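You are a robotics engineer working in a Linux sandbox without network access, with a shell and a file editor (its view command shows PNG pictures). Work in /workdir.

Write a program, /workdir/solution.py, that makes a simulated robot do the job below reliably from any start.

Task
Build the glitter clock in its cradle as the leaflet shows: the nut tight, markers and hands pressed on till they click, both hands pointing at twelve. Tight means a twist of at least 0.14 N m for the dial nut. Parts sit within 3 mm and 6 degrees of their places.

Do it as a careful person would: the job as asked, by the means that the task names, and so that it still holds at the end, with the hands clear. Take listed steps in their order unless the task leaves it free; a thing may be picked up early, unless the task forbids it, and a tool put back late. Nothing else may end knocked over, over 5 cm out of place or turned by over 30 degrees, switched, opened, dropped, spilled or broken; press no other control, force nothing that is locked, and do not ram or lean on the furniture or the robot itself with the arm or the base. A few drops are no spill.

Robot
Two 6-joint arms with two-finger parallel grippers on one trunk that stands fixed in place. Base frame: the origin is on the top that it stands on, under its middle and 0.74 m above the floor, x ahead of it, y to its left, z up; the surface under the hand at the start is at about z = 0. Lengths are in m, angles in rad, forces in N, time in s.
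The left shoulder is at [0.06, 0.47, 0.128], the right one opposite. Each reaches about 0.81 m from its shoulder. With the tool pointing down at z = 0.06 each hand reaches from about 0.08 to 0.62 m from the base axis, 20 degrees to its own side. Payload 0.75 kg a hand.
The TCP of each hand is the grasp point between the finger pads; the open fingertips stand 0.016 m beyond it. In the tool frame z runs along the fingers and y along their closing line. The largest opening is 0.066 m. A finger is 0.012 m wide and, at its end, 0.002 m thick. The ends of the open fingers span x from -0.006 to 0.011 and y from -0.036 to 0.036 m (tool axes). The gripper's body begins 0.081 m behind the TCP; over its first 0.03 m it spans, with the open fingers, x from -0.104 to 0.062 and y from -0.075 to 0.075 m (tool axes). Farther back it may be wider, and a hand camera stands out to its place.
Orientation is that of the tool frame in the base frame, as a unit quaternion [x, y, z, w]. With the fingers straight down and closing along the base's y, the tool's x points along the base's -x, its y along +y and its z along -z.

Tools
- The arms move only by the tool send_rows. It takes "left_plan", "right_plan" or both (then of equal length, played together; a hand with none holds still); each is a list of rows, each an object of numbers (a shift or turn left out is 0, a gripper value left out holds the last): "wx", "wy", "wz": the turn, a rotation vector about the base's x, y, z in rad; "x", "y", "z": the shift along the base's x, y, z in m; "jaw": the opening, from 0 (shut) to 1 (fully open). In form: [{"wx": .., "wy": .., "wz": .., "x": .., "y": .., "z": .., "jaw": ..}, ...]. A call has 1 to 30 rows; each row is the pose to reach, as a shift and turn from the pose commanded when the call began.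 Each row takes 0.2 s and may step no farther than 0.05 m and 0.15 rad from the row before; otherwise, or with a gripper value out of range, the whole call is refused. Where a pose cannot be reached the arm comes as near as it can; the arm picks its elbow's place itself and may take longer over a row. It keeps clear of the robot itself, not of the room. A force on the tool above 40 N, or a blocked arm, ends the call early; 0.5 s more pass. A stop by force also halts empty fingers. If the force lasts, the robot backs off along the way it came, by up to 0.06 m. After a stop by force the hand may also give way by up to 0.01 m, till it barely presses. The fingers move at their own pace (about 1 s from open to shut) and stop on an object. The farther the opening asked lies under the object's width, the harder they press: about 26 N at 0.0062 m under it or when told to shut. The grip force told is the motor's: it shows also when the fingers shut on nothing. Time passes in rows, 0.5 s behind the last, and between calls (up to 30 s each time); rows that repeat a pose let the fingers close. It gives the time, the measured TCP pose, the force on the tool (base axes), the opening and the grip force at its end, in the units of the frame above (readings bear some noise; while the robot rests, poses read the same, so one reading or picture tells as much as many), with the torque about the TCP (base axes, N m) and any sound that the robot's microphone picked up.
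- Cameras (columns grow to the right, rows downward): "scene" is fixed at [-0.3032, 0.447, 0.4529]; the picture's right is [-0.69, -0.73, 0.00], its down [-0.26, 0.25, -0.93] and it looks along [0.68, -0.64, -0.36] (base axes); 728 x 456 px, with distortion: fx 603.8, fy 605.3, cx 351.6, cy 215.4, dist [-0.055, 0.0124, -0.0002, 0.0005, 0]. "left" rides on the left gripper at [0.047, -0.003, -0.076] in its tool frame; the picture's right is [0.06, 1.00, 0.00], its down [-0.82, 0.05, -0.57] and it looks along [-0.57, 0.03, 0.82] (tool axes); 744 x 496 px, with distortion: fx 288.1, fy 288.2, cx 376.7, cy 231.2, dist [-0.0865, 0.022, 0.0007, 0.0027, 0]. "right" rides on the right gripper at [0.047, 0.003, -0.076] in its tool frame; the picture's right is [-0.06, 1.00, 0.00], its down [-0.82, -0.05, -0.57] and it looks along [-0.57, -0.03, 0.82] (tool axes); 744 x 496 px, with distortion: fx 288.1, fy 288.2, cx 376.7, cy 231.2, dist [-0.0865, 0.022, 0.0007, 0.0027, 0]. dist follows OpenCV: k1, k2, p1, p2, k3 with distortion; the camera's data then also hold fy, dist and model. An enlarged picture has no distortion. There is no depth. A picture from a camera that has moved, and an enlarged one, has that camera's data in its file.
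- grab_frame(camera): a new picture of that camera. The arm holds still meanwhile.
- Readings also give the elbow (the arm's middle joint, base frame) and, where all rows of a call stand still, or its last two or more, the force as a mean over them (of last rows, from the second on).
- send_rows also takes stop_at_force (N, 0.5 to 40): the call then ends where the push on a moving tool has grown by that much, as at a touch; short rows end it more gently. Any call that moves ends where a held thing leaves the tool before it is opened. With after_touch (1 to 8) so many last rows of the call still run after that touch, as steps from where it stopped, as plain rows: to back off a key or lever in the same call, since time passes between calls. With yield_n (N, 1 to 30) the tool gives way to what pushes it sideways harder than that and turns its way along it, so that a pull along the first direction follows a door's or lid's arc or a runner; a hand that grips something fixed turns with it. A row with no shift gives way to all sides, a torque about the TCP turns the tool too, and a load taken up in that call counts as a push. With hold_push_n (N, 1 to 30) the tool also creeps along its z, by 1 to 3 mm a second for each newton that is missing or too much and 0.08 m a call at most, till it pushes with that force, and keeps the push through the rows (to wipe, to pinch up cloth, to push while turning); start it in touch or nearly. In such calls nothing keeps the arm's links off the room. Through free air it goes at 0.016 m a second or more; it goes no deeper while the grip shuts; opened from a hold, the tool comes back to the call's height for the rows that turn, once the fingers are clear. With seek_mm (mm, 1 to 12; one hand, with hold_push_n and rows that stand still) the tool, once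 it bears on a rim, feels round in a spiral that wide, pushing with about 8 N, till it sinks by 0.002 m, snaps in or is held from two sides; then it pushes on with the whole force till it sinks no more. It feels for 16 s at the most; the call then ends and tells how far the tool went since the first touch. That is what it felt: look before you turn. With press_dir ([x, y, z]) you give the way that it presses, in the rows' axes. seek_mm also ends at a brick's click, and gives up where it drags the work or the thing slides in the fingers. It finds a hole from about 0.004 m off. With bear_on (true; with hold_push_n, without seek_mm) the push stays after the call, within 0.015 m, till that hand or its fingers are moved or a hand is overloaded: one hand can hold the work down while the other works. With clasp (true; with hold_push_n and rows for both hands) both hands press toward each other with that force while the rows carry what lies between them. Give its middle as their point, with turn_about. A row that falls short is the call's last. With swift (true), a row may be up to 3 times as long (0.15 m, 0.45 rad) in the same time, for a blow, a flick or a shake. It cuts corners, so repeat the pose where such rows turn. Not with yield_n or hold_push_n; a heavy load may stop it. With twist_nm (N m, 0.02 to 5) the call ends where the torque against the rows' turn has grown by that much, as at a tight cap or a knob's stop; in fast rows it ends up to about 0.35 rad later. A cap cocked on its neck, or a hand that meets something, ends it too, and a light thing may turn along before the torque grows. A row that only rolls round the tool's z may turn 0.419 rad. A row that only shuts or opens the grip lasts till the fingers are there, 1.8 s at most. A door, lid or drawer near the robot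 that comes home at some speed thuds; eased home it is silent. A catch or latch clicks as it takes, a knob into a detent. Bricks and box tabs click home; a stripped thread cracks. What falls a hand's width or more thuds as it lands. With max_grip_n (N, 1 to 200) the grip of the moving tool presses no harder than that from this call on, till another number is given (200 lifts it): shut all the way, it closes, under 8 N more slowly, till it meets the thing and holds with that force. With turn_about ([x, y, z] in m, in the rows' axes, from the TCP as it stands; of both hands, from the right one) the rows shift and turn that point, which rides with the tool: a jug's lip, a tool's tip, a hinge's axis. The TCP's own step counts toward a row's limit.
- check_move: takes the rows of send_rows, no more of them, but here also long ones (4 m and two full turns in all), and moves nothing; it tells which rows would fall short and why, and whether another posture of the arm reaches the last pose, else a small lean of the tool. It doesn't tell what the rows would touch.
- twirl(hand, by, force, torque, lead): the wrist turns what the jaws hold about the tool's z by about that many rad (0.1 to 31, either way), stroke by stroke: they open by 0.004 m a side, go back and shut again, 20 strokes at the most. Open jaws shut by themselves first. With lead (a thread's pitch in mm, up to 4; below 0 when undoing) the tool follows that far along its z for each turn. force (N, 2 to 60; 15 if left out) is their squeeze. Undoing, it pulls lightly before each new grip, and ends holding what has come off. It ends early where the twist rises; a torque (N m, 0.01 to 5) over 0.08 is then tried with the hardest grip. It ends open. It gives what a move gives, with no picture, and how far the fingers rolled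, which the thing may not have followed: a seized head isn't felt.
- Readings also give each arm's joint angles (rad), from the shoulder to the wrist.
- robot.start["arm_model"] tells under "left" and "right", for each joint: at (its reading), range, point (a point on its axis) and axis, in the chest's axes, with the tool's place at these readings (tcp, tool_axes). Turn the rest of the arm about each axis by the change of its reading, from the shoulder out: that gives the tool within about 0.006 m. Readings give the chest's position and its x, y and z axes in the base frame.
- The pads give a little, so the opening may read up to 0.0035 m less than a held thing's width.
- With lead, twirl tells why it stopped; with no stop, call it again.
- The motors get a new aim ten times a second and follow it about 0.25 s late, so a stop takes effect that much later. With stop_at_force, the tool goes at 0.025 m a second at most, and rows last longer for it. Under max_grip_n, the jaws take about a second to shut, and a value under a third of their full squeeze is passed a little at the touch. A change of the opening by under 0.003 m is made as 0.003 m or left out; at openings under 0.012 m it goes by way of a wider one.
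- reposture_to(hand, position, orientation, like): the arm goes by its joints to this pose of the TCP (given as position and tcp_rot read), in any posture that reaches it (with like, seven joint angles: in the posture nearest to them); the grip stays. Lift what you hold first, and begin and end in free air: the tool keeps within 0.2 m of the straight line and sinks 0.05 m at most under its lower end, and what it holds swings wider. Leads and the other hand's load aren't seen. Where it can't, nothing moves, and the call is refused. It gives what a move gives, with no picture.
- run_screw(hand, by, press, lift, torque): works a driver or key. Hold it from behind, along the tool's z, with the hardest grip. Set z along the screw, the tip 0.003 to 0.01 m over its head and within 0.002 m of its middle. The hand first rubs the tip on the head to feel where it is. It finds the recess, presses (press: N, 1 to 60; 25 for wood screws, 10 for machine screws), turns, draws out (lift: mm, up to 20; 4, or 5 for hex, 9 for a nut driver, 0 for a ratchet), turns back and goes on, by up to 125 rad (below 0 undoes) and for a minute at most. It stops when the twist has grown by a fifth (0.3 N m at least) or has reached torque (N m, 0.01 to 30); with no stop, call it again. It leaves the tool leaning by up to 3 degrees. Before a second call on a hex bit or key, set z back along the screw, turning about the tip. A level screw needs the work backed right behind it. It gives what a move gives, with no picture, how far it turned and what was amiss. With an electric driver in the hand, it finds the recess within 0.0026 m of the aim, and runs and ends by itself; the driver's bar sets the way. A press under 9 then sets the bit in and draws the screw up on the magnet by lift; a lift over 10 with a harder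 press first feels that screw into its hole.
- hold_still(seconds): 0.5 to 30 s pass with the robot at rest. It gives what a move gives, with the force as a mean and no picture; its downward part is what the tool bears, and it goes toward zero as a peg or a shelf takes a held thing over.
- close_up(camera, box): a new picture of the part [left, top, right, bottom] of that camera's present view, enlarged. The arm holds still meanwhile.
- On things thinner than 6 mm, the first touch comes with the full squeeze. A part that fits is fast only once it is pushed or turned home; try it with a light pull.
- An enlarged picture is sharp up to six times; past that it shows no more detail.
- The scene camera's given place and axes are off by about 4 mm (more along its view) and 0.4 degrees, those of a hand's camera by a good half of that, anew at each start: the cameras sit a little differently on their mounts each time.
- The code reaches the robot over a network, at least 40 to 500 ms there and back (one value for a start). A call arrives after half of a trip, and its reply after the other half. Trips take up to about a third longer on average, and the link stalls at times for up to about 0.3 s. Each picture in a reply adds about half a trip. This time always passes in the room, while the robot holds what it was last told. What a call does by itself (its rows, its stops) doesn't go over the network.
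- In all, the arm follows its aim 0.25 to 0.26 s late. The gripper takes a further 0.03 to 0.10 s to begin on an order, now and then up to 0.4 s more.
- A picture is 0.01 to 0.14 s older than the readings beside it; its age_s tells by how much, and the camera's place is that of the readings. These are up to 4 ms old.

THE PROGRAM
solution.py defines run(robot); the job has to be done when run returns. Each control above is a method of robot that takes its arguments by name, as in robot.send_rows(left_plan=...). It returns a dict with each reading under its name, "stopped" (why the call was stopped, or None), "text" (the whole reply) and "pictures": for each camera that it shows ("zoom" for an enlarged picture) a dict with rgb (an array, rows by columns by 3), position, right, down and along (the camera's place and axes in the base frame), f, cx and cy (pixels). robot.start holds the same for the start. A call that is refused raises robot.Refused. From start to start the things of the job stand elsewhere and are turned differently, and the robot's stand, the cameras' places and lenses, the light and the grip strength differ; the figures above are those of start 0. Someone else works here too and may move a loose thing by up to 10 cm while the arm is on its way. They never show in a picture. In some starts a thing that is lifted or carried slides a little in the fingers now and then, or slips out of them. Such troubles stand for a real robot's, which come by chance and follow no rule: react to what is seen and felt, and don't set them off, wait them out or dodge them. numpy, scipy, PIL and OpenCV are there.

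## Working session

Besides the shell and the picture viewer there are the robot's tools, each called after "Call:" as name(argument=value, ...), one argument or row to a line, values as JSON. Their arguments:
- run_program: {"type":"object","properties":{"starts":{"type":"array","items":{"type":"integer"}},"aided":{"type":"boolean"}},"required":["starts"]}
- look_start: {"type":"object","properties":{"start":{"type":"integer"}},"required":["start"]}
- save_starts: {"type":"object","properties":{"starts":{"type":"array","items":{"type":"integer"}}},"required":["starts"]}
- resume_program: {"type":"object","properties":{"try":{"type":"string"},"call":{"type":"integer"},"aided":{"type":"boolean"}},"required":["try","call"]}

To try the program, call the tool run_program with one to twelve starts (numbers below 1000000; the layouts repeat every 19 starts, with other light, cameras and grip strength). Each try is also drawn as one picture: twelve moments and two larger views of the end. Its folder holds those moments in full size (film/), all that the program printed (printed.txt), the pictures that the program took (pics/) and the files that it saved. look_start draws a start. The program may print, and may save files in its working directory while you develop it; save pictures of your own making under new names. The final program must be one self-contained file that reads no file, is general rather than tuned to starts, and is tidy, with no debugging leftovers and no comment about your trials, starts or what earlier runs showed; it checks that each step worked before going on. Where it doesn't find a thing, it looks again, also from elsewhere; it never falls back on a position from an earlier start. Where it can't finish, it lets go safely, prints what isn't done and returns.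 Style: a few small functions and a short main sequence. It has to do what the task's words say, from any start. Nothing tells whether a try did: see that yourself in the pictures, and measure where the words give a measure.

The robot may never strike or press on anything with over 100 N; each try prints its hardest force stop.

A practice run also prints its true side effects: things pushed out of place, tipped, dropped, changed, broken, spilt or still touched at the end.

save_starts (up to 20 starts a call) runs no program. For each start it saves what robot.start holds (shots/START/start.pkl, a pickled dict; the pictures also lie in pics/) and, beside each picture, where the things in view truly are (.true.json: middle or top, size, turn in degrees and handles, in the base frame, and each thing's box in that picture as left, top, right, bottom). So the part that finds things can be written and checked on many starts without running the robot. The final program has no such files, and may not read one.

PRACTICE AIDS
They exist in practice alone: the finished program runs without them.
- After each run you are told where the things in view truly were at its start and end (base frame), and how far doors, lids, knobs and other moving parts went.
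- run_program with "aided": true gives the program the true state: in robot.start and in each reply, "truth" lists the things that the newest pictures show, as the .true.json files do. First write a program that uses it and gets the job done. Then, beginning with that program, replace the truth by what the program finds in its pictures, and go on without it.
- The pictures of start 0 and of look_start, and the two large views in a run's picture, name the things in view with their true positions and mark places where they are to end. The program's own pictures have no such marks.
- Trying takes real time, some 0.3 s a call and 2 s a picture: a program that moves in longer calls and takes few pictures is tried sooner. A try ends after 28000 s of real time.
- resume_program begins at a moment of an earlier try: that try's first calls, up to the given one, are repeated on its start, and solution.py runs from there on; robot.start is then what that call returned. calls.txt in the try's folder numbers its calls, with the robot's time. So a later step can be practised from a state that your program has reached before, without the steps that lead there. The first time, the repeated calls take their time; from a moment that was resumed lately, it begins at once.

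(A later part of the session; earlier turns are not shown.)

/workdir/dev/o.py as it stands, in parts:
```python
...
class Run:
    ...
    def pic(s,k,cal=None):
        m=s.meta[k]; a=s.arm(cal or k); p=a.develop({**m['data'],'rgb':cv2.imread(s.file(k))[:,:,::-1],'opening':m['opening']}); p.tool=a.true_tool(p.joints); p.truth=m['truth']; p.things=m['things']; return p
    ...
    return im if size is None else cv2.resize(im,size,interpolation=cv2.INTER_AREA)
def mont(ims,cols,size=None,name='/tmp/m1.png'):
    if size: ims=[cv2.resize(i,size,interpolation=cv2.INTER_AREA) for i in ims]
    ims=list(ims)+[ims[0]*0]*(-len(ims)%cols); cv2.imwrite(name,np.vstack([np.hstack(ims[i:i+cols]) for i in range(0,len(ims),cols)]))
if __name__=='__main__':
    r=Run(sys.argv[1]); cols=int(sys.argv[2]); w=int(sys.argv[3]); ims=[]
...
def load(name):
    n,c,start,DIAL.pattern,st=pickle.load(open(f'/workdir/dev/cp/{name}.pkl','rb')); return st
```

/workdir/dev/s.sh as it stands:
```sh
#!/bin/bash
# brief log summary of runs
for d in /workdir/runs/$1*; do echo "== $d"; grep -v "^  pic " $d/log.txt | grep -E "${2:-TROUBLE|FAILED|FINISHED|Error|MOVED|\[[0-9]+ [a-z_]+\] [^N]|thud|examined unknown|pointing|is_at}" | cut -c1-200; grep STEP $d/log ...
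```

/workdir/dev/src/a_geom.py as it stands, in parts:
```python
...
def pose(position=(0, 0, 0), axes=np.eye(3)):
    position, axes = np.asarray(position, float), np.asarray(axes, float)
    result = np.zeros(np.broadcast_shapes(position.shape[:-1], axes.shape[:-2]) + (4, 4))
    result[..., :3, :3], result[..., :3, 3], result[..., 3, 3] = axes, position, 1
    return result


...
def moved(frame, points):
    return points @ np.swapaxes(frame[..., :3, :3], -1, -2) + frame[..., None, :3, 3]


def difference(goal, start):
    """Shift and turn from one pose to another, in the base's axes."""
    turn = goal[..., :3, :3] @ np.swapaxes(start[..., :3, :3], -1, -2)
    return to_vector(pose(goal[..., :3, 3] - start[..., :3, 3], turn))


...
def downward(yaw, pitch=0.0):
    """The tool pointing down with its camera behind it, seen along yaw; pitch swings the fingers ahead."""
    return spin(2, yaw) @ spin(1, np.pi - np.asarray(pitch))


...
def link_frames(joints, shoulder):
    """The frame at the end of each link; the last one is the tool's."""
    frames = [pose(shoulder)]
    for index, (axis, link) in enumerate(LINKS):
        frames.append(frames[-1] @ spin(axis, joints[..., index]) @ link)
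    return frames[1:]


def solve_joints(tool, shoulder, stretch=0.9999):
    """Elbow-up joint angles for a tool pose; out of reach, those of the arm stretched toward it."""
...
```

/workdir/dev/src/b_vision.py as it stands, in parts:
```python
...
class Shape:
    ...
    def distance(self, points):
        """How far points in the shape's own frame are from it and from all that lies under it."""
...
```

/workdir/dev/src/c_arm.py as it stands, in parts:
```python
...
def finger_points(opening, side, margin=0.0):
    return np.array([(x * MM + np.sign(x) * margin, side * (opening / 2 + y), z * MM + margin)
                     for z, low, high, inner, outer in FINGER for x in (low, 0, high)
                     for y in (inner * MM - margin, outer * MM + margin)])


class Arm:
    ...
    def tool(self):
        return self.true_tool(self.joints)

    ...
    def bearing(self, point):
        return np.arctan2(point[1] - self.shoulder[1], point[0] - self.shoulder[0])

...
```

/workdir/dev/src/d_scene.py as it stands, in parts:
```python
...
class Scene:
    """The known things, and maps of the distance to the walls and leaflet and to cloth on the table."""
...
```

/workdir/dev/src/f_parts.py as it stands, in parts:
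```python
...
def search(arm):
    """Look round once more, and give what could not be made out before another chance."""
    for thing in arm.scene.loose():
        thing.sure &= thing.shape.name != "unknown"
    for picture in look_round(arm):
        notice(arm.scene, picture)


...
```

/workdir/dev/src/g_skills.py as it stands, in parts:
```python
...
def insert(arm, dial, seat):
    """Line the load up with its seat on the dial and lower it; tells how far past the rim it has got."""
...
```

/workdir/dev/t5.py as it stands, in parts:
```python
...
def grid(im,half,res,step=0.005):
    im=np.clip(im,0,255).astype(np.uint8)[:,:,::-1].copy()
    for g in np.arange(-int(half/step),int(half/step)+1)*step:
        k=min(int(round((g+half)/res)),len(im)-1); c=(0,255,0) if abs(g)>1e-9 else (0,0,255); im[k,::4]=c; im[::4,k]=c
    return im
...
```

```bash
cd /workdir/dev; ./s.sh 044
```

```text
== /workdir/runs/044_start10
  is_at movement [ -1.2  -0.3   0.1  -6.6  -0.1   6.0]
  is_at dial [  0.9   0.4  -1.0  -2.2  -2.5  -5.6]
FINISHED 305.5 170
STEP putting on the nut 0 t 235.9 call 130
== /workdir/runs/044_start2
TROUBLE the movement the fingers did not get hold of the movement
  [67 send_rows] stopped in row 7 (right hand): the force on the tool passed its limit at 63 N (the readings are from after the stop); the commanded pose is now the measured one []
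TROUBLE the movement the right arm was stopped on its way: stopped in row 7 (right hand): the force on the tool passed its limit at 63 N (the readings are from after the stop); the commanded pose is n
TROUBLE the movement the fingers did not get hold of the movement
  [135 send_rows] stopped in row 5 (right hand): the force on the tool passed its limit at 54 N (the readings are from after the stop); the commanded pose is now the measured one []
TROUBLE the movement the right arm was stopped on its way: stopped in row 5 (right hand): the force on the tool passed its limit at 54 N (the readings are from after the stop); the commanded pose is n
  MOVED movement [110.2 -328.2   0.2] [122.5 -316.1  -2.1] 0.771245718530256
TROUBLE the movement the fingers did not get hold of the movement
TROUBLE the movement the fingers did not get hold of the movement
FAILED the movement
STEP the movement 5 t 345.8 call 191
== /workdir/runs/044_start3
  [53 send_rows] stopped in row 12 (right hand): the arm was blocked (upper arm on something outside); the commanded pose is now the measured one []
TROUBLE the movement the right arm was stopped on its way: stopped in row 12 (right hand): the arm was blocked (upper arm on something outside); the commanded pose is now the measured one
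TROUBLE the movement the fingers did not get hold of the movement
  [91 send_rows] stopped in row 5 (right hand): the force on the tool passed its limit at 46 N (the readings are from after the stop); the commanded pose is now the measured one []
TROUBLE the movement the right arm was stopped on its way: stopped in row 5 (right hand): the force on the tool passed its limit at 46 N (the readings are from after the stop); the commanded pose is n
  [115 send_rows] stopped in row 12 (right hand): the arm was blocked (upper arm on something outside); the commanded pose is now the measured one []
TROUBLE the movement the right arm was stopped on its way: stopped in row 12 (right hand): the arm was blocked (upper arm on something outside); the commanded pose is now the measured one
TROUBLE the movement row 2 steps farther than a row can; nothing moved
TROUBLE the movement row 2 steps farther than a row can; nothing moved
FAILED the movement
STEP the movement 4 t 214.1 call 132
== /workdir/runs/044_start5
TROUBLE the movement row 3 steps farther than a row can; nothing moved
  [64 send_rows] stopped in row 6 (right hand): the arm was blocked (upper arm on something outside); the commanded pose is now the measured one []
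TROUBLE the movement the right arm was stopped on its way: stopped in row 6 (right hand): the arm was blocked (upper arm on something outside); the commanded pose is now the measured one
TROUBLE the movement the fingers did not get hold of the movement
  [131 send_rows] stopped in row 11 (right hand): the force on the tool passed its limit at 40 N (the readings are from after the stop); the commanded pose is now the measured one []
TROUBLE the movement the right arm was stopped on its way: stopped in row 11 (right hand): the force on the tool passed its limit at 40 N (the readings are from after the stop); the commanded pose is 
TROUBLE the movement the fingers did not get hold of the movement
  [169 send_rows] stopped in row 11 (right hand): the force on the tool passed its limit at 40 N (the readings are from after the stop); the commanded pose is now the measured one []
TROUBLE the movement the right arm was stopped on its way: stopped in row 11 (right hand): the force on the tool passed its limit at 40 N (the readings are from after the stop); the commanded pose is 
FAILED the movement
STEP the movement 4 t 303.7 call 147
== /workdir/runs/044_start6
TROUBLE the movement row 2 steps farther than a row can; nothing moved
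TROUBLE the movement row 3 steps farther than a row can; nothing moved
  [84 send_rows] stopped in row 8 (right hand): the arm was blocked (upper arm on something outside); the commanded pose is now the measured one []
TROUBLE the movement the right arm was stopped on its way: stopped in row 8 (right hand): the arm was blocked (upper arm on something outside); the commanded pose is now the measured one
TROUBLE the movement row 2 steps farther than a row can; nothing moved
TROUBLE the movement row 3 steps farther than a row can; nothing moved
  [128 send_rows] stopped in row 3 (right hand): the force on the tool passed its limit at 44 N (the readings are from after the stop); the commanded pose is now the measured one []
TROUBLE the movement the right arm was stopped on its way: stopped in row 3 (right hand): the force on the tool passed its limit at 44 N (the readings are from after the stop); the commanded pose is n
FAILED the movement
STEP the movement 4 t 232.2 call 124
== /workdir/runs/044_start7
  [60 send_rows] stopped in row 5 (right hand): the held thing left the tool; the commanded pose is now the measured one []
TROUBLE the movement the right arm was stopped on its way: stopped in row 5 (right hand): the held thing left the tool; the commanded pose is now the measured one
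  MOVED tray [318.9   5.3   0.0] [319.3  24.1  -0.5] 0.8769715644261507
TROUBLE the movement the movement has slipped out of the fingers
  MOVED movement [177.3  29.6   0.0] [257.4 -186.1  -0.2] 0.6198396509325409
  MOVED tray [319.3  24.1   0.0] [318.4   5.6  -2.7] 0.9968192424263221
  is_at movement [ -0.2   0.6  -0.2  -6.3   3.2  -1.2]
  is_at dial [  0.6  -0.4  -1.0  -3.1  -1.8   3.1]
FINISHED 437.1 246
STEP putting on the nut 0 t 363.5 call 203
== /workdir/runs/044_start8
  is_at movement [  0.4   1.6  -0.4  -9.7   3.6   1.8]
  is_at dial [  0.1  -0.9  -0.0   0.5  -0.8  -2.9]
FINISHED 378.1 165
STEP putting on the nut 0 t 291.9 call 127
== /workdir/runs/044_start9
  is_at movement [  0.4  -0.0  -0.3   0.2   0.1  -4.7]
  is_at dial [ -0.8   0.7  -0.4  -2.0   2.1   5.1]
FINISHED 357.8 158
STEP putting on the nut 0 t 280.8 call 122
```

```bash
cd /workdir/runs; for s in 6 5 2; do echo == $s; sed -n '/STEP the movement 0/,$p' 044_start$s/log.txt | sed -e 's/  */ /g' | awk '/^ pic/{printf "p%s(c%s) ",$2,$4; next}{print}' | cut -c1-190 | head -22; done; cd /workdir/dev;  export OMP_NUM_THREADS=1; python3 - <<'E'
from o import *
for n in (6,5,2,3):
    r=Run(f'044_start{n}')
    for k in range(21,30):
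        p=r.pic(k)
        if p.focal[0]<300 or k>26: print(n,k,p.joints.round(2),p.tool[:3,3].round(3),p.tool[:3,2].round(2))
E
```

```text
== 6
STEP the movement 0 t 81.2 call 38
p19(c41) p20(c42) p21(c44) p22(c45)  measured cradle [268.8 -195.0 0.4] -90.4 0.74
p23(c47) p24(c48) p25(c50) p26(c51)  measured movement [166.9 -347.9 -0.2] -83.9 0.71
 plan movement right 2.1 0.7
Traceback (most recent call last):
 File "/workdir/dev/src/h_job.py", line 236, in attempt
 step(builder, *details)
 ~~~~^^^^^^^^^^^^^^^^^^^
 File "/workdir/dev/src/h_job.py", line 104, in fit_movement
 seat = fetch(arm, MOVEMENT, cradle, pose([(0, 0, POCKET_FLOOR)]))
 File "/workdir/dev/src/h_job.py", line 48, in fetch
 take(arm, thing, choice[0])
 ~~~~^^^^^^^^^^^^^^^^^^^^^^^
 File "/workdir/dev/src/g_skills.py", line 92, in take
 grab(arm, thing, grasp)
 ~~~~^^^^^^^^^^^^^^^^^^^
 File "/workdir/dev/src/g_skills.py", line 70, in grab
 arm.travel(raised(thing.pose @ grasp, hover(shape)), opening * MM)
 ~~~~~~~~~~^^^^^^^^^^^^^^^^^^^^^^^^^^^^^^^^^^^^^^^^^^^^^^^^^^^^^^^^
 File "/workdir/dev/src/c_arm.py", line 156, in travel
 stopped = self.play(np.vstack(legs or [ends[1]]), 3, opening)
 File "/workdir/dev/src/c_arm.py", line 142, in play
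== 5
STEP the movement 0 t 89.7 call 39
p19(c42) p20(c43) p21(c45) p22(c46)  measured cradle [369.6 -191.8 0.8] -89.6 0.63
p23(c48) p24(c49) p25(c51) p26(c52)  measured movement [226.1 -428.9 -0.1] -24.8 0.61
 plan movement right 1.4 0.4
p27(c54)  hover [ 0.1 0.2 0.2 1.1 -1.6 1.5] 0.62
 settle [ 10.7 -20.7 -5.7 155.5 -46.4 -128.7]
 settle [ 10.7 -20.2 -5.1 153.7 -40.2 -130.3]
 settle [ 10.9 -19.1 -5.0 155.3 -39.1 -127.5]
 settle [ 11.0 -19.0 -4.9 155.3 -39.1 -127.4]
 settle [ 11.1 -18.9 -4.9 155.3 -39.1 -127.4]
 settle [ 11.2 -18.7 -17.8 155.3 -39.1 -127.4]
 settle [ 11.2 -18.8 -17.8 152.6 -38.5 -127.4]
Traceback (most recent call last):
 File "/workdir/dev/src/h_job.py", line 236, in attempt
 step(builder, *details)
 ~~~~^^^^^^^^^^^^^^^^^^^
 File "/workdir/dev/src/h_job.py", line 104, in fit_movement
 seat = fetch(arm, MOVEMENT, cradle, pose([(0, 0, POCKET_FLOOR)]))
 File "/workdir/dev/src/h_job.py", line 48, in fetch
 take(arm, thing, choice[0])
 ~~~~^^^^^^^^^^^^^^^^^^^^^^^
 File "/workdir/dev/src/g_skills.py", line 92, in take
== 2
STEP the movement 0 t 76.0 call 39
p19(c42) p20(c43) p21(c45) p22(c46)  measured cradle [306.8 -233.4 -0.0] 165.8 0.79
p23(c48) p24(c49) p25(c51) p26(c52)  measured movement [109.9 -328.8 0.3] 113.5 0.67
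 plan movement right 1.5 0.5
p27(c54)  hover [ 0.5 0.7 0.1 -0.0 3.1 1.2] 0.57
 settle [ -0.2 -0.7 -28.1 -9.8 7.9 -3.5]
 settle [ -0.0 -0.4 -27.8 -9.3 5.9 -3.6]
 settle [ -0.0 -0.2 -27.6 -9.3 5.8 -3.6]
 settle [ 0.2 -0.0 -27.4 -9.3 5.8 -3.6]
 settle [ 0.3 0.2 -27.2 -7.6 6.3 -1.7]
 settle [ 0.4 0.4 -39.9 -7.6 6.3 -1.8]
 settle [ 0.2 0.6 -39.8 -7.5 6.2 -1.8]
 gripped 0.0 [ -0.7 -1.1 39.4 3.2 -5.0 3.8]
TROUBLE the movement the fingers did not get hold of the movement
 [67 send_rows] stopped in row 7 (right hand): the force on the tool passed its limit at 63 N (the readings are from after the stop); the commanded pose is now the measured one []
TROUBLE the movement the right arm was stopped on its way: stopped in row 7 (right hand): the force on the tool passed its limit at 63 N (the readings are from after the stop); the commanded
p28(c70) p29(c72) p30(c74) p31(c76) p32(c78) p33(c80) p34(c82) p35(c84) p36(c87) p37(c89) p38(c91) p39(c93)  view [-15.8 0.4 -3.9 -5.1 10.7 -17.6] 0.97
 adjust [ 0.0]
p40(c95)  view [ -0.6 -1.4 0.2 -2.7 3.3 -2.9] 0.91
 adjust [ 0.1 0.1]
p41(c97)  view [ -0.6 4.7 -0.3 4.0 -6.1 4.5] 0.94
 adjust [ 0.2 0.2 0.3]
6 21 [ 0.99  0.09  0.19 -0.33  1.62 -0.8 ] [ 0.291 -0.257  0.147] [ 0.11 -0.45 -0.89]
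6 23 [ 0.46 -0.22  0.85  0.36  1.52  0.53] [ 0.135 -0.349  0.088] [-0.61  0.07 -0.79]
6 25 [ 0.51 -0.22  0.85  0.32  1.53  0.46] [ 0.132 -0.355  0.086] [-0.6 -0.  -0.8]
6 27 [ 0.13 -0.01 -0.23  0.35  1.96  0.44] [ 0.357 -0.364  0.299] [-0.2   0.28 -0.94]
6 28 [ 0.07  0.02 -0.13 -0.24  2.09  0.02] [ 0.337 -0.497  0.268] [-0.38 -0.25 -0.89]
6 29 [ 0.81 -0.04  0.29  0.02  1.76 -0.14] [ 0.227 -0.294  0.162] [-0.29 -0.31 -0.9 ]
5 21 [ 0.79  0.32 -0.12 -0.38  1.72 -0.95] [ 0.378 -0.257  0.146] [ 0.03 -0.47 -0.88]
5 23 [ 0.11 -0.33  0.88  0.2   1.44  0.37] [ 0.184 -0.409  0.081] [-0.4   0.17 -0.9 ]
5 25 [ 0.11 -0.33  0.88  0.2   1.44  0.37] [ 0.184 -0.409  0.08 ] [-0.4   0.17 -0.9 ]
5 27 [ 0.57 -0.03  0.63 -0.2   1.56 -0.61] [ 0.233 -0.406  0.084] [-0.35 -0.44 -0.83]
5 28 [-0.11 -0.16 -0.07 -0.03  1.9  -0.05] [ 0.34  -0.503  0.287] [-0.08 -0.   -1.  ]
5 29 [-0.12 -0.21  0.22 -0.02  1.92 -0.06] [ 0.279 -0.496  0.23 ] [-0.33  0.04 -0.94]
2 21 [ 0.84  0.08  0.21 -0.27  1.61 -0.83] [ 0.317 -0.296  0.145] [ 0.04 -0.46 -0.89]
2 23 [ 1.17 -0.17  0.81  0.12  1.61  0.09] [ 0.093 -0.364  0.087] [-0.28 -0.56 -0.78]
2 25 [ 1.31 -0.16  0.8   0.01  1.61 -0.08] [ 0.103 -0.366  0.088] [-0.09 -0.63 -0.77]
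2 27 [ 1.22 -0.6   1.02  0.07  1.15  0.82] [ 0.111 -0.326  0.07 ] [ 0.01 -0.   -1.  ]
2 28 [-0.13 -0.17 -0.07  0.09  1.89  0.01] [ 0.338 -0.502  0.29 ] [-0.08  0.02 -1.  ]
2 29 [-0.13 -0.22  0.21  0.07  1.91  0.01] [ 0.279 -0.498  0.232] [-0.32  0.04 -0.95]
3 21 [ 0.81  0.08  0.22 -0.37  1.6  -0.82] [ 0.321 -0.305  0.148] [ 0.03 -0.46 -0.89]
3 23 [ 1.41 -0.15  0.78  0.13  1.58  0.25] [ 0.047 -0.346  0.09 ] [-0.25 -0.58 -0.78]
3 25 [ 1.6  -0.17  0.81 -0.05  1.56  0.  ] [ 0.064 -0.356  0.084] [ 0.05 -0.6  -0.8 ]
3 27 [-0.05 -0.16 -0.   -0.02  1.69  0.03] [ 0.368 -0.484  0.265] [ 0.02  0.01 -1.  ]
3 28 [-0.05 -0.19  0.24 -0.02  1.73  0.04] [ 0.309 -0.482  0.211] [-0.22  0.01 -0.98]
3 29 [ 0.82 -0.18  0.22 -0.02  1.73  0.04] [ 0.233 -0.284  0.212] [-0.15 -0.16 -0.98]
```

```bash
cat > /workdir/solution.py <<'E'
import sys; sys.path.insert(0,'/workdir/dev')
from x2 import *
def run(robot):
    sc=Scene(); R=Arm(robot,'right',sc)
    t0=time.time()
    for j in ([1.22,-0.45,1.1,0.07,0.92,0.82],[1.22,-0.6,1.02,0.07,1.15,0.82],[0.3,-0.3,1.0,0,0.87,-0.6],[0.3,-0.3,1.0,0,0.87,0],[0.3,-0.3,1.0,0,0.87,2.8],[0.3,-0.2,0.85,0,1.55,0],[0.3,-0.2,0.85,0,1.85,0]):
        tool=link_frames(np.array(j),R.shoulder)[-1]
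        row=dict(zip(ROW_KEYS,difference(tool@pose(-TIP),R.reading@pose(-TIP)).tolist()))
        r=robot.check_move(right_plan=[row])
        print(j,tool[:3,3].round(3),{k:v for k,v in r.items() if k not in('pictures',)})
    print(time.time()-t0)
E
```

```text
(no output)
```

Call:
resume_program(
  try="044_start2",
  call=5,
)

```text
start 2: the program ran to its end; ended at 12 s after 7 calls; force stops 0; side effects: none; picture: runs/045_start2/film.png
truly, at the start (base frame, m): clock cradle middle [0.303, -0.224, 0.021], turned 167.0 degrees; clock movement middle [0.104, -0.326, 0.024], turned 115.0 degrees; glitter clock dial middle [0.257, -0.463, 0.05], turned -79.0 degrees; dial nut middle [0.39, -0.088, 0.005], turned -15.0 degrees; small hour marker middle [0.061, -0.077, 0.007], turned -115.0 degrees; small hour marker middle [0.258, -0.016, 0.012], turned -90.0 degrees; large hour marker middle [0.258, 0.029, 0.012], turned -90.0 degrees; small hour marker middle [0.303, -0.016, 0.012], turned -90.0 degrees; small hour marker middle [0.117, -0.125, 0.007], turned -106.0 degrees; large hour marker middle [0.258, -0.106, 0.012], turned -90.0 degrees; small hour marker middle [0.138, -0.215, 0.007], turned 48.0 degrees; small hour marker middle [0.258, -0.061, 0.012], turned -90.0 degrees; large hour marker middle [0.384, -0.049, 0.008], turned 153.0 degrees; small hour marker middle [0.345, 0.011, 0.007], turned -67.0 degrees; small hour marker middle [0.303, -0.106, 0.012], turned -90.0 degrees; large hour marker middle [0.213, -0.016, 0.012], turned -90.0 degrees
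truly, at the end (base frame, m): clock cradle middle [0.303, -0.224, 0.021], turned 167.0 degrees; clock movement middle [0.104, -0.326, 0.024], turned 115.0 degrees; glitter clock dial middle [0.257, -0.463, 0.05], turned -79.0 degrees; dial nut middle [0.39, -0.088, 0.005], turned -15.0 degrees; small hour marker middle [0.061, -0.077, 0.007], turned -115.0 degrees; small hour marker middle [0.258, -0.016, 0.012], turned -90.0 degrees; large hour marker middle [0.258, 0.029, 0.012], turned -90.0 degrees; small hour marker middle [0.303, -0.016, 0.012], turned -90.0 degrees; small hour marker middle [0.117, -0.125, 0.007], turned -106.0 degrees; large hour marker middle [0.258, -0.106, 0.012], turned -90.0 degrees; small hour marker middle [0.138, -0.215, 0.007], turned 48.0 degrees; small hour marker middle [0.258, -0.061, 0.012], turned -90.0 degrees; large hour marker middle [0.384, -0.049, 0.008], turned 153.0 degrees; small hour marker middle [0.345, 0.011, 0.007], turned -67.0 degrees; small hour marker middle [0.303, -0.106, 0.012], turned -90.0 degrees; large hour marker middle [0.213, -0.016, 0.012], turned -90.0 degrees
[1.22, -0.45, 1.1, 0.07, 0.92, 0.82] [  0.1  -0.3   0.0] {'stopped': None, 'text': "right hand would fall short: row 1 (row 1: the arm would meet the robot's body; short by 0.099 m and 0.157 rad; no clear posture reaches the last pose from here; it does with the tool turned by [-0.244, -0.087, 0.0] rad about the base axes)", 'right hand would fall short': "row 1 (row 1: the arm would meet the robot's body; short by 0.099 m and 0.157 rad; no clear posture reaches the last pose from here; it does with the tool turned by [-0.244, -0.087, 0.0] rad about the base axes)"}
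[1.22, -0.6, 1.02, 0.07, 1.15, 0.82] [  0.1  -0.3   0.1] {'stopped': None, 'text': 'every row is in reach', 'every row is in reach': ''}
[0.3, -0.3, 1.0, 0, 0.87, -0.6] [  0.2  -0.4   0.0] {'stopped': None, 'text': 'every row is in reach', 'every row is in reach': ''}
[0.3, -0.3, 1.0, 0, 0.87, 0] [  0.2  -0.4   0.0] {'stopped': None, 'text': 'every row is in reach', 'every row is in reach': ''}
[0.3, -0.3, 1.0, 0, 0.87, 2.8] [  0.3  -0.4   0.0] {'stopped': None, 'text': 'every row is in reach', 'every row is in reach': ''}
[0.3, -0.2, 0.85, 0, 1.55, 0] [  0.2  -0.4   0.1] {'stopped': None, 'text': "right hand would fall short: row 1 (row 1: the arm would meet the robot's body; short by 0.003 m and 0.017 rad; no clear posture reaches the last pose from here; it does with the tool turned by [-0.157, 0.506, 0.0] rad about the base axes)", 'right hand would fall short': "row 1 (row 1: the arm would meet the robot's body; short by 0.003 m and 0.017 rad; no clear posture reaches the last pose from here; it does with the tool turned by [-0.157, 0.506, 0.0] rad about the base axes)"}
[0.3, -0.2, 0.85, 0, 1.85, 0] [  0.1  -0.5   0.1] {'stopped': None, 'text': 'every row is in reach', 'every row is in reach': ''}
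0.7751822471618652
```

```bash
cat > /workdir/solution.py <<'E'
import sys; sys.path.insert(0,'/workdir/dev')
from x2 import *
import re
def run(robot):
    sc=Scene(); R=Arm(robot,'right',sc); g=np.random.default_rng(0); out=[]; t0=time.time()
    for n in range(6000):
        if time.time()-t0>270: break
        if len(out)%3==2: b=g.uniform(-90,40)*DEG; d=g.uniform(0.07,0.2); p=np.array([d*np.cos(b),d*np.sin(b),g.uniform(0.005,0.2)])
        else: b=g.uniform(-10,100)*DEG; d=g.uniform(0.1,0.22); p=R.shoulder*(1,1,0)+(d*np.cos(b),d*np.sin(b),g.uniform(0.005,0.12))
        tool=pose(p)@downward(R.bearing(p)+g.uniform(-2.6,2.6)*g.uniform(0.3,1),g.uniform(-50,30)*DEG*g.uniform(0,1))
        j=solve_joints(tool,R.shoulder)
        if not ((j>JOINT_LOW)&(j<JOINT_HIGH)).all(): continue
        back=pose(p+(0.12*np.array([np.cos(b),np.sin(b),0.3])),tool[:3,:3]); jb=solve_joints(back,R.shoulder)
        if not ((jb>JOINT_LOW)&(jb<JOINT_HIGH)).all(): continue
        js=np.vstack([np.linspace(R.joints,jb,7)[1:],np.linspace(jb,j,25)[1:]])
        rows=[dict(zip(ROW_KEYS,s)) for s in difference(link_frames(js,R.shoulder)[-1]@pose(-TIP),R.reading@pose(-TIP)).tolist()]
        try: r=robot.check_move(right_plan=rows)
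        except robot.Refused as e: continue
        out.append((js,r['text']))
    pickle.dump(out,open('/workdir/dev/clear.pkl','wb')); print(len(out),R.width)
    for js,t in out[:4]: print(t[:300])
E
```

```text
(no output)
```

Call:
resume_program(
  try="044_start2",
  call=5,
)

```text
start 2: the program ran to its end; ended at 434 s after 1821 calls; force stops 0; side effects: none; picture: runs/046_start2/film.png
truly, at the start (base frame, m): clock cradle middle [0.303, -0.224, 0.021], turned 167.0 degrees; clock movement middle [0.104, -0.326, 0.024], turned 115.0 degrees; glitter clock dial middle [0.257, -0.463, 0.05], turned -79.0 degrees; dial nut middle [0.39, -0.088, 0.005], turned -15.0 degrees; small hour marker middle [0.061, -0.077, 0.007], turned -115.0 degrees; small hour marker middle [0.258, -0.016, 0.012], turned -90.0 degrees; large hour marker middle [0.258, 0.029, 0.012], turned -90.0 degrees; small hour marker middle [0.303, -0.016, 0.012], turned -90.0 degrees; small hour marker middle [0.117, -0.125, 0.007], turned -106.0 degrees; large hour marker middle [0.258, -0.106, 0.012], turned -90.0 degrees; small hour marker middle [0.138, -0.215, 0.007], turned 48.0 degrees; small hour marker middle [0.258, -0.061, 0.012], turned -90.0 degrees; large hour marker middle [0.384, -0.049, 0.008], turned 153.0 degrees; small hour marker middle [0.345, 0.011, 0.007], turned -67.0 degrees; small hour marker middle [0.303, -0.106, 0.012], turned -90.0 degrees; large hour marker middle [0.213, -0.016, 0.012], turned -90.0 degrees
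truly, at the end (base frame, m): clock cradle middle [0.303, -0.224, 0.021], turned 167.0 degrees; clock movement middle [0.104, -0.326, 0.024], turned 115.0 degrees; glitter clock dial middle [0.257, -0.463, 0.05], turned -79.0 degrees; dial nut middle [0.39, -0.088, 0.005], turned -15.0 degrees; small hour marker middle [0.061, -0.077, 0.007], turned -115.0 degrees; small hour marker middle [0.258, -0.016, 0.012], turned -90.0 degrees; large hour marker middle [0.258, 0.029, 0.012], turned -90.0 degrees; small hour marker middle [0.303, -0.016, 0.012], turned -90.0 degrees; small hour marker middle [0.117, -0.125, 0.007], turned -106.0 degrees; large hour marker middle [0.258, -0.106, 0.012], turned -90.0 degrees; small hour marker middle [0.138, -0.215, 0.007], turned 48.0 degrees; small hour marker middle [0.258, -0.061, 0.012], turned -90.0 degrees; large hour marker middle [0.384, -0.049, 0.008], turned 153.0 degrees; small hour marker middle [0.345, 0.011, 0.007], turned -67.0 degrees; small hour marker middle [0.303, -0.106, 0.012], turned -90.0 degrees; large hour marker middle [0.213, -0.016, 0.012], turned -90.0 degrees
1821 0.0659
right hand would fall short: row 28, 29, 30 (row 28: the arm would meet the robot's body; short by 0.008 m and 0.0 rad; no clear posture reaches the last pose from here; it does with the tool turned by [-0.209, 0.454, -0.14] rad about the base axes)
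every row is in reach
every row is in reach
every row is in reach
```

```bash
cd /workdir/dev; export OMP_NUM_THREADS=1; cat > /tmp/c1.py <<'E'
import sys; sys.path.insert(0,'/workdir/dev')
from o import *
import re,collections
np.set_printoptions(precision=3,suppress=True,linewidth=200,formatter=None)
D=pickle.load(open('/workdir/dev/clear.pkl','rb')); sh=np.array([.06,-.47,.128])
why=collections.Counter(); free=[]; hit=[]; last=[]
for i,(js,t) in enumerate(D):
    m=re.search(r'\(row (\d+): ([^;]*);',t)
    if not m: free+=list(js[8::3]); why['ok']+=1; continue
    k=int(m[1])-1; why[m[2],i%3==2,k>6]+=1
    if 'body' in m[2] and k>6: free+=list(js[6:k][::-1][:7:2]); hit.append(js[k]); last.append(js[k-1])
free,hit,last=map(np.array,(free,hit,last))
def pts(j): return moved(link_frames(j,sh)[-1],np.vstack([finger_points(.066,-1),finger_points(.066,1),BODY]))
if __name__=='__main__':
    print(why)
    import matplotlib; matplotlib.use('Agg'); import matplotlib.pyplot as plt
    P=pts(free).reshape(-1,3); f,a=plt.subplots(1,3,figsize=(16,6))
    r=norm(P[:,:2]-sh[:2],axis=1); s=r<.2; a[0].plot(r[s],P[s,2],',k')
    r2=norm(P[:,:2],axis=1); s=r2<.16; a[1].plot(r2[s],P[s,2],',k')
    s=(r<.2)&(P[:,2]<.05); a[2].plot(*(P[s,:2]-sh[:2]).T,',k')
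    sc=Scene(); H=pts(hit); g=np.array([t.shape.distance(moved(inv(t.pose),H)) for t in sc.fixed[1:3]]); 
    for w,ax in((0,a[1]),(1,a[0])):
        s=g.min(2).argmin(0)==w; q=H[s][np.arange(s.sum()),g[w][s].argmin(1)]; ax.plot(norm(q[:,:2]-sh[:2]*w,axis=1),q[:,2],'.r'); print(w,np.percentile(g[w][s].min(1),[0,5,25,50,75,95,100]))
    for ax in a: ax.grid(); ax.set_aspect('equal')
    plt.tight_layout(); plt.savefig('/tmp/m1.png',dpi=80)
E
python3 /tmp/c1.py
```

```text
Counter({'ok': 1416, ("the arm would meet the robot's body", False, True): 283, ('joint 6 at its end (1 is at the shoulder)', True, False): 46, ("the arm would meet the robot's body", True, True): 46, ('joint 6 at its end (1 is at the shoulder)', False, False): 27, ("the arm would meet the robot's body", False, False): 2, ('the arm is stretched', True, False): 1})Traceback (most recent call last):
  File "/tmp/c1.py", line 16, in <module>
    import matplotlib; matplotlib.use('Agg'); import matplotlib.pyplot as plt
    ^^^^^^^^^^^^^^^^^
ModuleNotFoundError: No module named 'matplotlib'
```

```bash
cd /workdir/dev; export OMP_NUM_THREADS=1; python3 - <<'E'
s=open('/tmp/c1.py').read(); i=s.index("    import matplotlib")
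s=s[:i]+'''    P=pts(free).reshape(-1,3); a=[np.full((640,500,3),255,np.uint8) for _ in range(3)]
    def plot(im,x,y,c,r=0,oy=0):
        for u,v in zip((x*2000).astype(int),(630-oy-y*2000).astype(int)):
            if 0<=u<500 and 0<=v<640:
                if r: cv2.circle(im,(int(u),int(v)),r,c,-1)
                else: im[v,u]=c
    for im in a: im[:,::40]=(255,200,200); im[630::-40]=(255,200,200)
    r=norm(P[:,:2]-sh[:2],axis=1); s=r<.2; plot(a[0],r[s],P[s,2],(0,0,0))
    r2=norm(P[:,:2],axis=1); s=r2<.16; plot(a[1],r2[s],P[s,2],(0,0,0))
    s=(r<.2)&(P[:,2]<.04); plot(a[2],*(P[s,:2]-sh[:2]+(0.04,0.06)).T,(0,0,0))
    sc=Scene(); H=pts(hit); g=np.array([t.shape.distance(moved(inv(t.pose),H)) for t in sc.fixed[1:3]]); 
    for w,ax in((0,a[1]),(1,a[0])):
        s=g.min(2).argmin(0)==w; q=H[s][np.arange(s.sum()),g[w][s].argmin(1)]; plot(ax,norm(q[:,:2]-sh[:2]*w,axis=1),q[:,2],(0,0,255),2); print(w,np.percentile(g[w][s].min(1),[0,5,25,50,75,95,100]))
    cv2.imwrite('/tmp/m1.png',np.hstack(a))
'''
open('/tmp/c1.py','w').write(s)
E
python3 /tmp/c1.py
```

```text
Counter({'ok': 1416, ("the arm would meet the robot's body", False, True): 283, ('joint 6 at its end (1 is at the shoulder)', True, False): 46, ("the arm would meet the robot's body", True, True): 46, ('joint 6 at its end (1 is at the shoulder)', False, False): 27, ("the arm would meet the robot's body", False, False): 2, ('the arm is stretched', True, False): 1})
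0 [-0.033 -0.029 -0.024 -0.02  -0.017 -0.006  0.012]
1 [-0.023 -0.01   0.002  0.011  0.017  0.027  0.039]
```

View /tmp/m1.png

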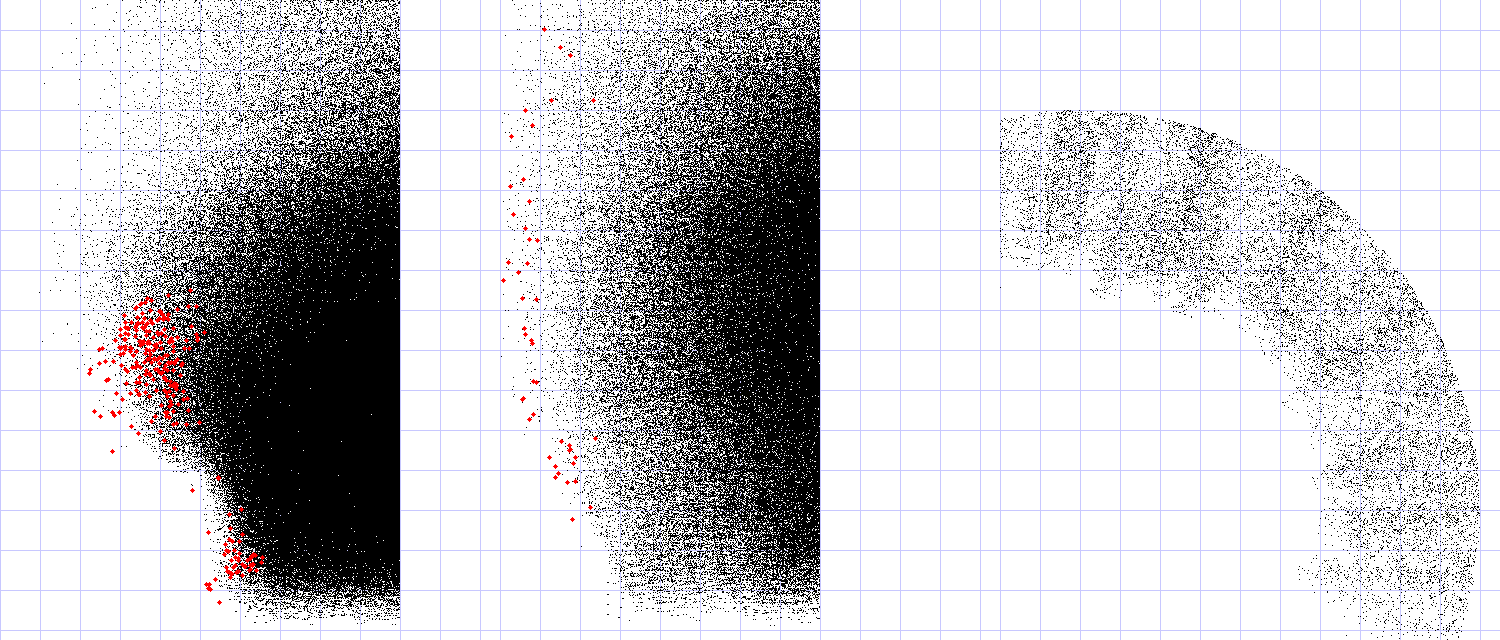

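```bash
cd /workdir/dev; export OMP_NUM_THREADS=1; cat > /tmp/c2.py <<'E'
import sys; sys.path.insert(0,'/tmp')
from c1 import *
near=lambda j: norm(link_frames(j,sh)[-1][:,:2,3]-sh[:2],axis=1)<.3
hit_,free_=hit[near(hit)],free[near(free)]; mid=((hit+last)/2)[near(hit)]
G={'fingers':np.vstack([finger_points(.066,-1),finger_points(.066,1)]),'rail':BODY[:14],'mount':BODY[14:23],'camera':BODY[23:27],'wrist':BODY[27:]}
im=[]
for n,g in G.items():
    a=np.full((640,320,3),255,np.uint8); a[:,::40]=(255,200,200); a[630::-40]=(255,200,200)
    for J,c,rad in((free_,(0,0,0),1),(mid,(0,0,255),2)):
        P=moved(link_frames(J,sh)[-1],g); r=norm(P[...,:2]-sh[:2],axis=2); d=ARM_BASE.distance(P-sh*(1,1,0)); i=d.argmin(1); k=np.arange(len(i))
        for u,v in zip(r[k,i],P[k,i,2]): cv2.circle(a,(int(u*2000)-40,int(630-v*2000)),rad,c,-1)
    cv2.putText(a,n,(5,20),0,.7,(0,120,0),2); im.append(a)
cv2.imwrite('/tmp/m1.png',np.hstack(im))
E
python3 /tmp/c2.py
```

```text
(no output)
```

View /tmp/m1.png

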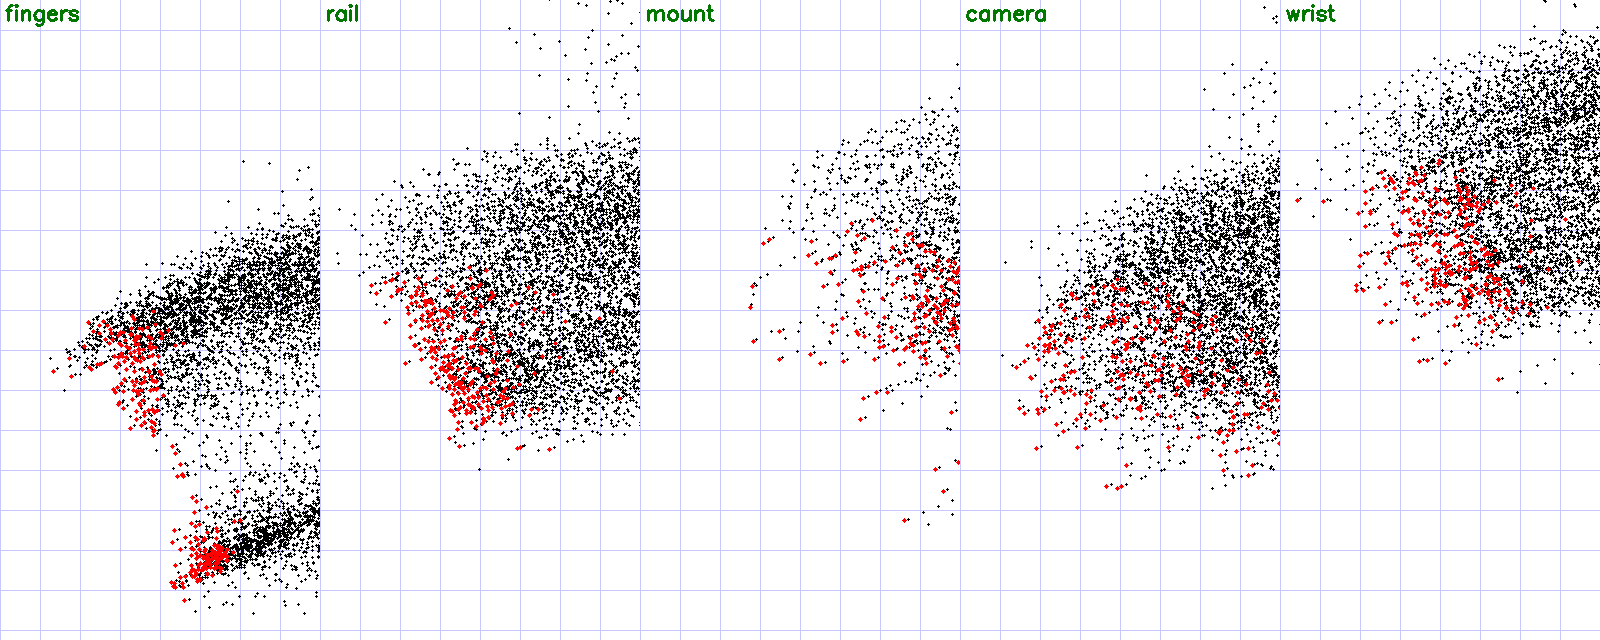

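```bash
cd /workdir/dev; export OMP_NUM_THREADS=1; cat > /tmp/c3.py <<'E'
import sys; sys.path.insert(0,'/tmp')
from c1 import *
from scipy.optimize import minimize,differential_evolution
near=lambda j: norm(link_frames(j,sh)[-1][:,:2,3]-sh[:2],axis=1)<.3
hit_,free_=hit[near(hit)],free[near(free)]; mid=((hit+last)/2)[near(hit)]
allp=np.vstack([finger_points(.066,-1),finger_points(.066,1),BODY])
P=lambda J: moved(link_frames(J,sh)[-1],allp)-sh*(1,1,0)
Pm,Pf=P(mid),P(free_)
d=ARM_BASE.distance(Pm).min(1); b=np.arctan2(*link_frames(mid,np.zeros(3))[-1][:,1::-1,3].T)/DEG
for lo in range(-10,100,10): s=(b>=lo)&(b<lo+10); print(lo,s.sum(),np.percentile(d[s],[10,50,90]).round(3))
# gripper as a box, base as a capsule/cylinder/box
def model(x,J):
    T=link_frames(J,sh)[-1]; a=np.linspace(0,1,9); g=np.array([(u,v,w) for u in(x[0],x[1]) for v in np.linspace(-x[2],x[2],7) for w in np.linspace(x[3],x[4],6)])
    p=moved(T,g)-sh*(1,1,0); return p
def dist(p,x):
    q=np.abs(p[...,:2])-(x[0],x[1]); beside=norm(np.maximum(q,0),axis=-1)+np.minimum(q.max(-1),0)
    return np.hypot(np.maximum(beside,0),np.maximum(p[...,2]-x[2],0))-x[3]
def loss(x):
    m=dist(Pm,x).min(1); return np.abs(m).mean()
r=minimize(loss,[.02,.02,.08,.09],method='Nelder-Mead'); print(r.x,r.fun); print(np.percentile(dist(Pm,r.x).min(1),[0,5,25,50,75,95,100]),(dist(Pf,r.x).min(1)<0).mean())
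def loss2(x):
    m=dist(model(x[4:],mid),x).min(1); return np.abs(m).mean()
r=minimize(loss2,[.02,.02,.08,.08,-.02,.02,.06,-.11,-.02],method='Powell'); print(r.x,r.fun); print(np.percentile(dist(model(r.x[4:],mid),r.x).min(1),[0,5,25,50,75,95,100]),(dist(model(r.x[4:],free_),r.x).min(1)<0).mean())
E
python3 /tmp/c3.py; cat > /workdir/solution.py <<'E'
def run(robot):
    print(robot.start['text'][:1500]); print([k for k in robot.start])
E
```

```text
-10 20 [0.001 0.013 0.023]
0 15 [0.006 0.019 0.025]
10 23 [-0.     0.013  0.02 ]
20 25 [-0.008  0.016  0.028]
30 28 [-0.004  0.018  0.029]
40 38 [-0.006  0.017  0.028]
50 24 [-0.005  0.013  0.025]
60 26 [-0.001  0.01   0.031]
70 32 [-0.     0.007  0.019]
80 27 [-0.008  0.009  0.019]
90 24 [-0.002  0.008  0.025]
[0.029 0.022 0.042 0.084] 0.004402151879334328
[-0.029 -0.01  -0.002  0.     0.002  0.009  0.159] 0.018554354012521344
[ 0.015  0.011  0.038  0.113 -0.009  0.006  0.04  -0.09  -0.035] 0.005074333755448956
[-0.022 -0.01  -0.003  0.     0.003  0.011  0.16 ] 0.015139442231075698
```

Call:
resume_program(
  try="044_start2",
  call=55,
)

```text
start 2: the program ran to its end; ended at 103 s after 0 calls; force stops 0; side effects: none; picture: runs/047_start2/film.png
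truly, at the start (base frame, m): clock cradle middle [0.303, -0.224, 0.021], turned 167.0 degrees; clock movement middle [0.104, -0.326, 0.024], turned 115.0 degrees; glitter clock dial middle [0.257, -0.463, 0.05], turned -79.0 degrees; dial nut middle [0.39, -0.088, 0.005], turned -15.0 degrees; small hour marker middle [0.061, -0.077, 0.007], turned -115.0 degrees; small hour marker middle [0.258, -0.016, 0.012], turned -90.0 degrees; large hour marker middle [0.258, 0.029, 0.012], turned -90.0 degrees; small hour marker middle [0.303, -0.016, 0.012], turned -90.0 degrees; small hour marker middle [0.117, -0.125, 0.007], turned -106.0 degrees; large hour marker middle [0.258, -0.106, 0.012], turned -90.0 degrees; small hour marker middle [0.138, -0.215, 0.007], turned 48.0 degrees; small hour marker middle [0.258, -0.061, 0.012], turned -90.0 degrees; large hour marker middle [0.384, -0.049, 0.008], turned 153.0 degrees; small hour marker middle [0.345, 0.011, 0.007], turned -67.0 degrees; small hour marker middle [0.303, -0.106, 0.012], turned -90.0 degrees; large hour marker middle [0.213, -0.016, 0.012], turned -90.0 degrees
truly, at the end (base frame, m): clock cradle middle [0.303, -0.224, 0.021], turned 167.0 degrees; clock movement middle [0.104, -0.326, 0.024], turned 115.0 degrees; glitter clock dial middle [0.257, -0.463, 0.05], turned -79.0 degrees; dial nut middle [0.39, -0.088, 0.005], turned -15.0 degrees; small hour marker middle [0.061, -0.077, 0.007], turned -115.0 degrees; small hour marker middle [0.258, -0.016, 0.012], turned -90.0 degrees; large hour marker middle [0.258, 0.029, 0.012], turned -90.0 degrees; small hour marker middle [0.303, -0.016, 0.012], turned -90.0 degrees; small hour marker middle [0.117, -0.125, 0.007], turned -106.0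 degrees; large hour marker middle [0.258, -0.106, 0.012], turned -90.0 degrees; small hour marker middle [0.138, -0.215, 0.007], turned 48.0 degrees; small hour marker middle [0.258, -0.061, 0.012], turned -90.0 degrees; large hour marker middle [0.384, -0.049, 0.008], turned 153.0 degrees; small hour marker middle [0.345, 0.011, 0.007], turned -67.0 degrees; small hour marker middle [0.303, -0.106, 0.012], turned -90.0 degrees; large hour marker middle [0.213, -0.016, 0.012], turned -90.0 degrees
t: 103.2
left_position: [0.3211, 0.4477, 0.2627]
left_tcp_rot: [0.044, 0.999, -0.011, -0.003]
left_ft_force: [1.1, -1.0, -0.3]
left_torque: [-0.01, -0.05, -0.05]
left_width: 0.0659
left_grip_force: 0.1
left_joint angles: [0.07, -0.311, 0.0, 1.78, 0.023, 1.679, -0.017]
left_elbow: [0.0251, 0.4721, 0.4321]
right_position: [0.1011, -0.3205, 0.0698]
right_tcp_rot: [-0.18, 0.983, 0.025, -0.025]
right_ft_force: [-1.2, -0.4, 4.5]
right_torque: [-0.2, 0.04, 0.04]
right_width: 0.0659
right_grip_force: 0.0
right_joint angles: [1.213, -0.571, 0.0, 2.641, 0.08, 1.056, 0.812]
right_elbow: [0.021, -0.575, 0.4128]
right hand out of reach, approached as far as the arm can: row 3 (row 3: the arm would meet the robot's body; short by 0.008 m and 0.0 rad)
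right joints allow a turn about the tool's z of: [0.349, -1.745]
chest position: [-0.0002, -0.0, 0.1281]
chest axes: [[1.0, 0.0, 0.0], [0.0, 1.0, 0.0], [0.0, 0.0, 1.0]]
['stopped', 'text', 't', 'left_position', 'left_tcp_rot', 'left_ft_force', 'left_torque', 'left_width', 'left_grip_force', 'left_joint angles', 'left_elbow', 'right_position', 'right_tcp_rot', 'right_ft_force', 'right_torque', 'right_width', 'right_grip_force', 'right_joint angles', 'right_elbow', 'right hand out of reach, approached as far as the arm can', "right joints allow a turn about the tool's z of", 'chest position', 'chest axes', 'pictures', 'arm_model']
```

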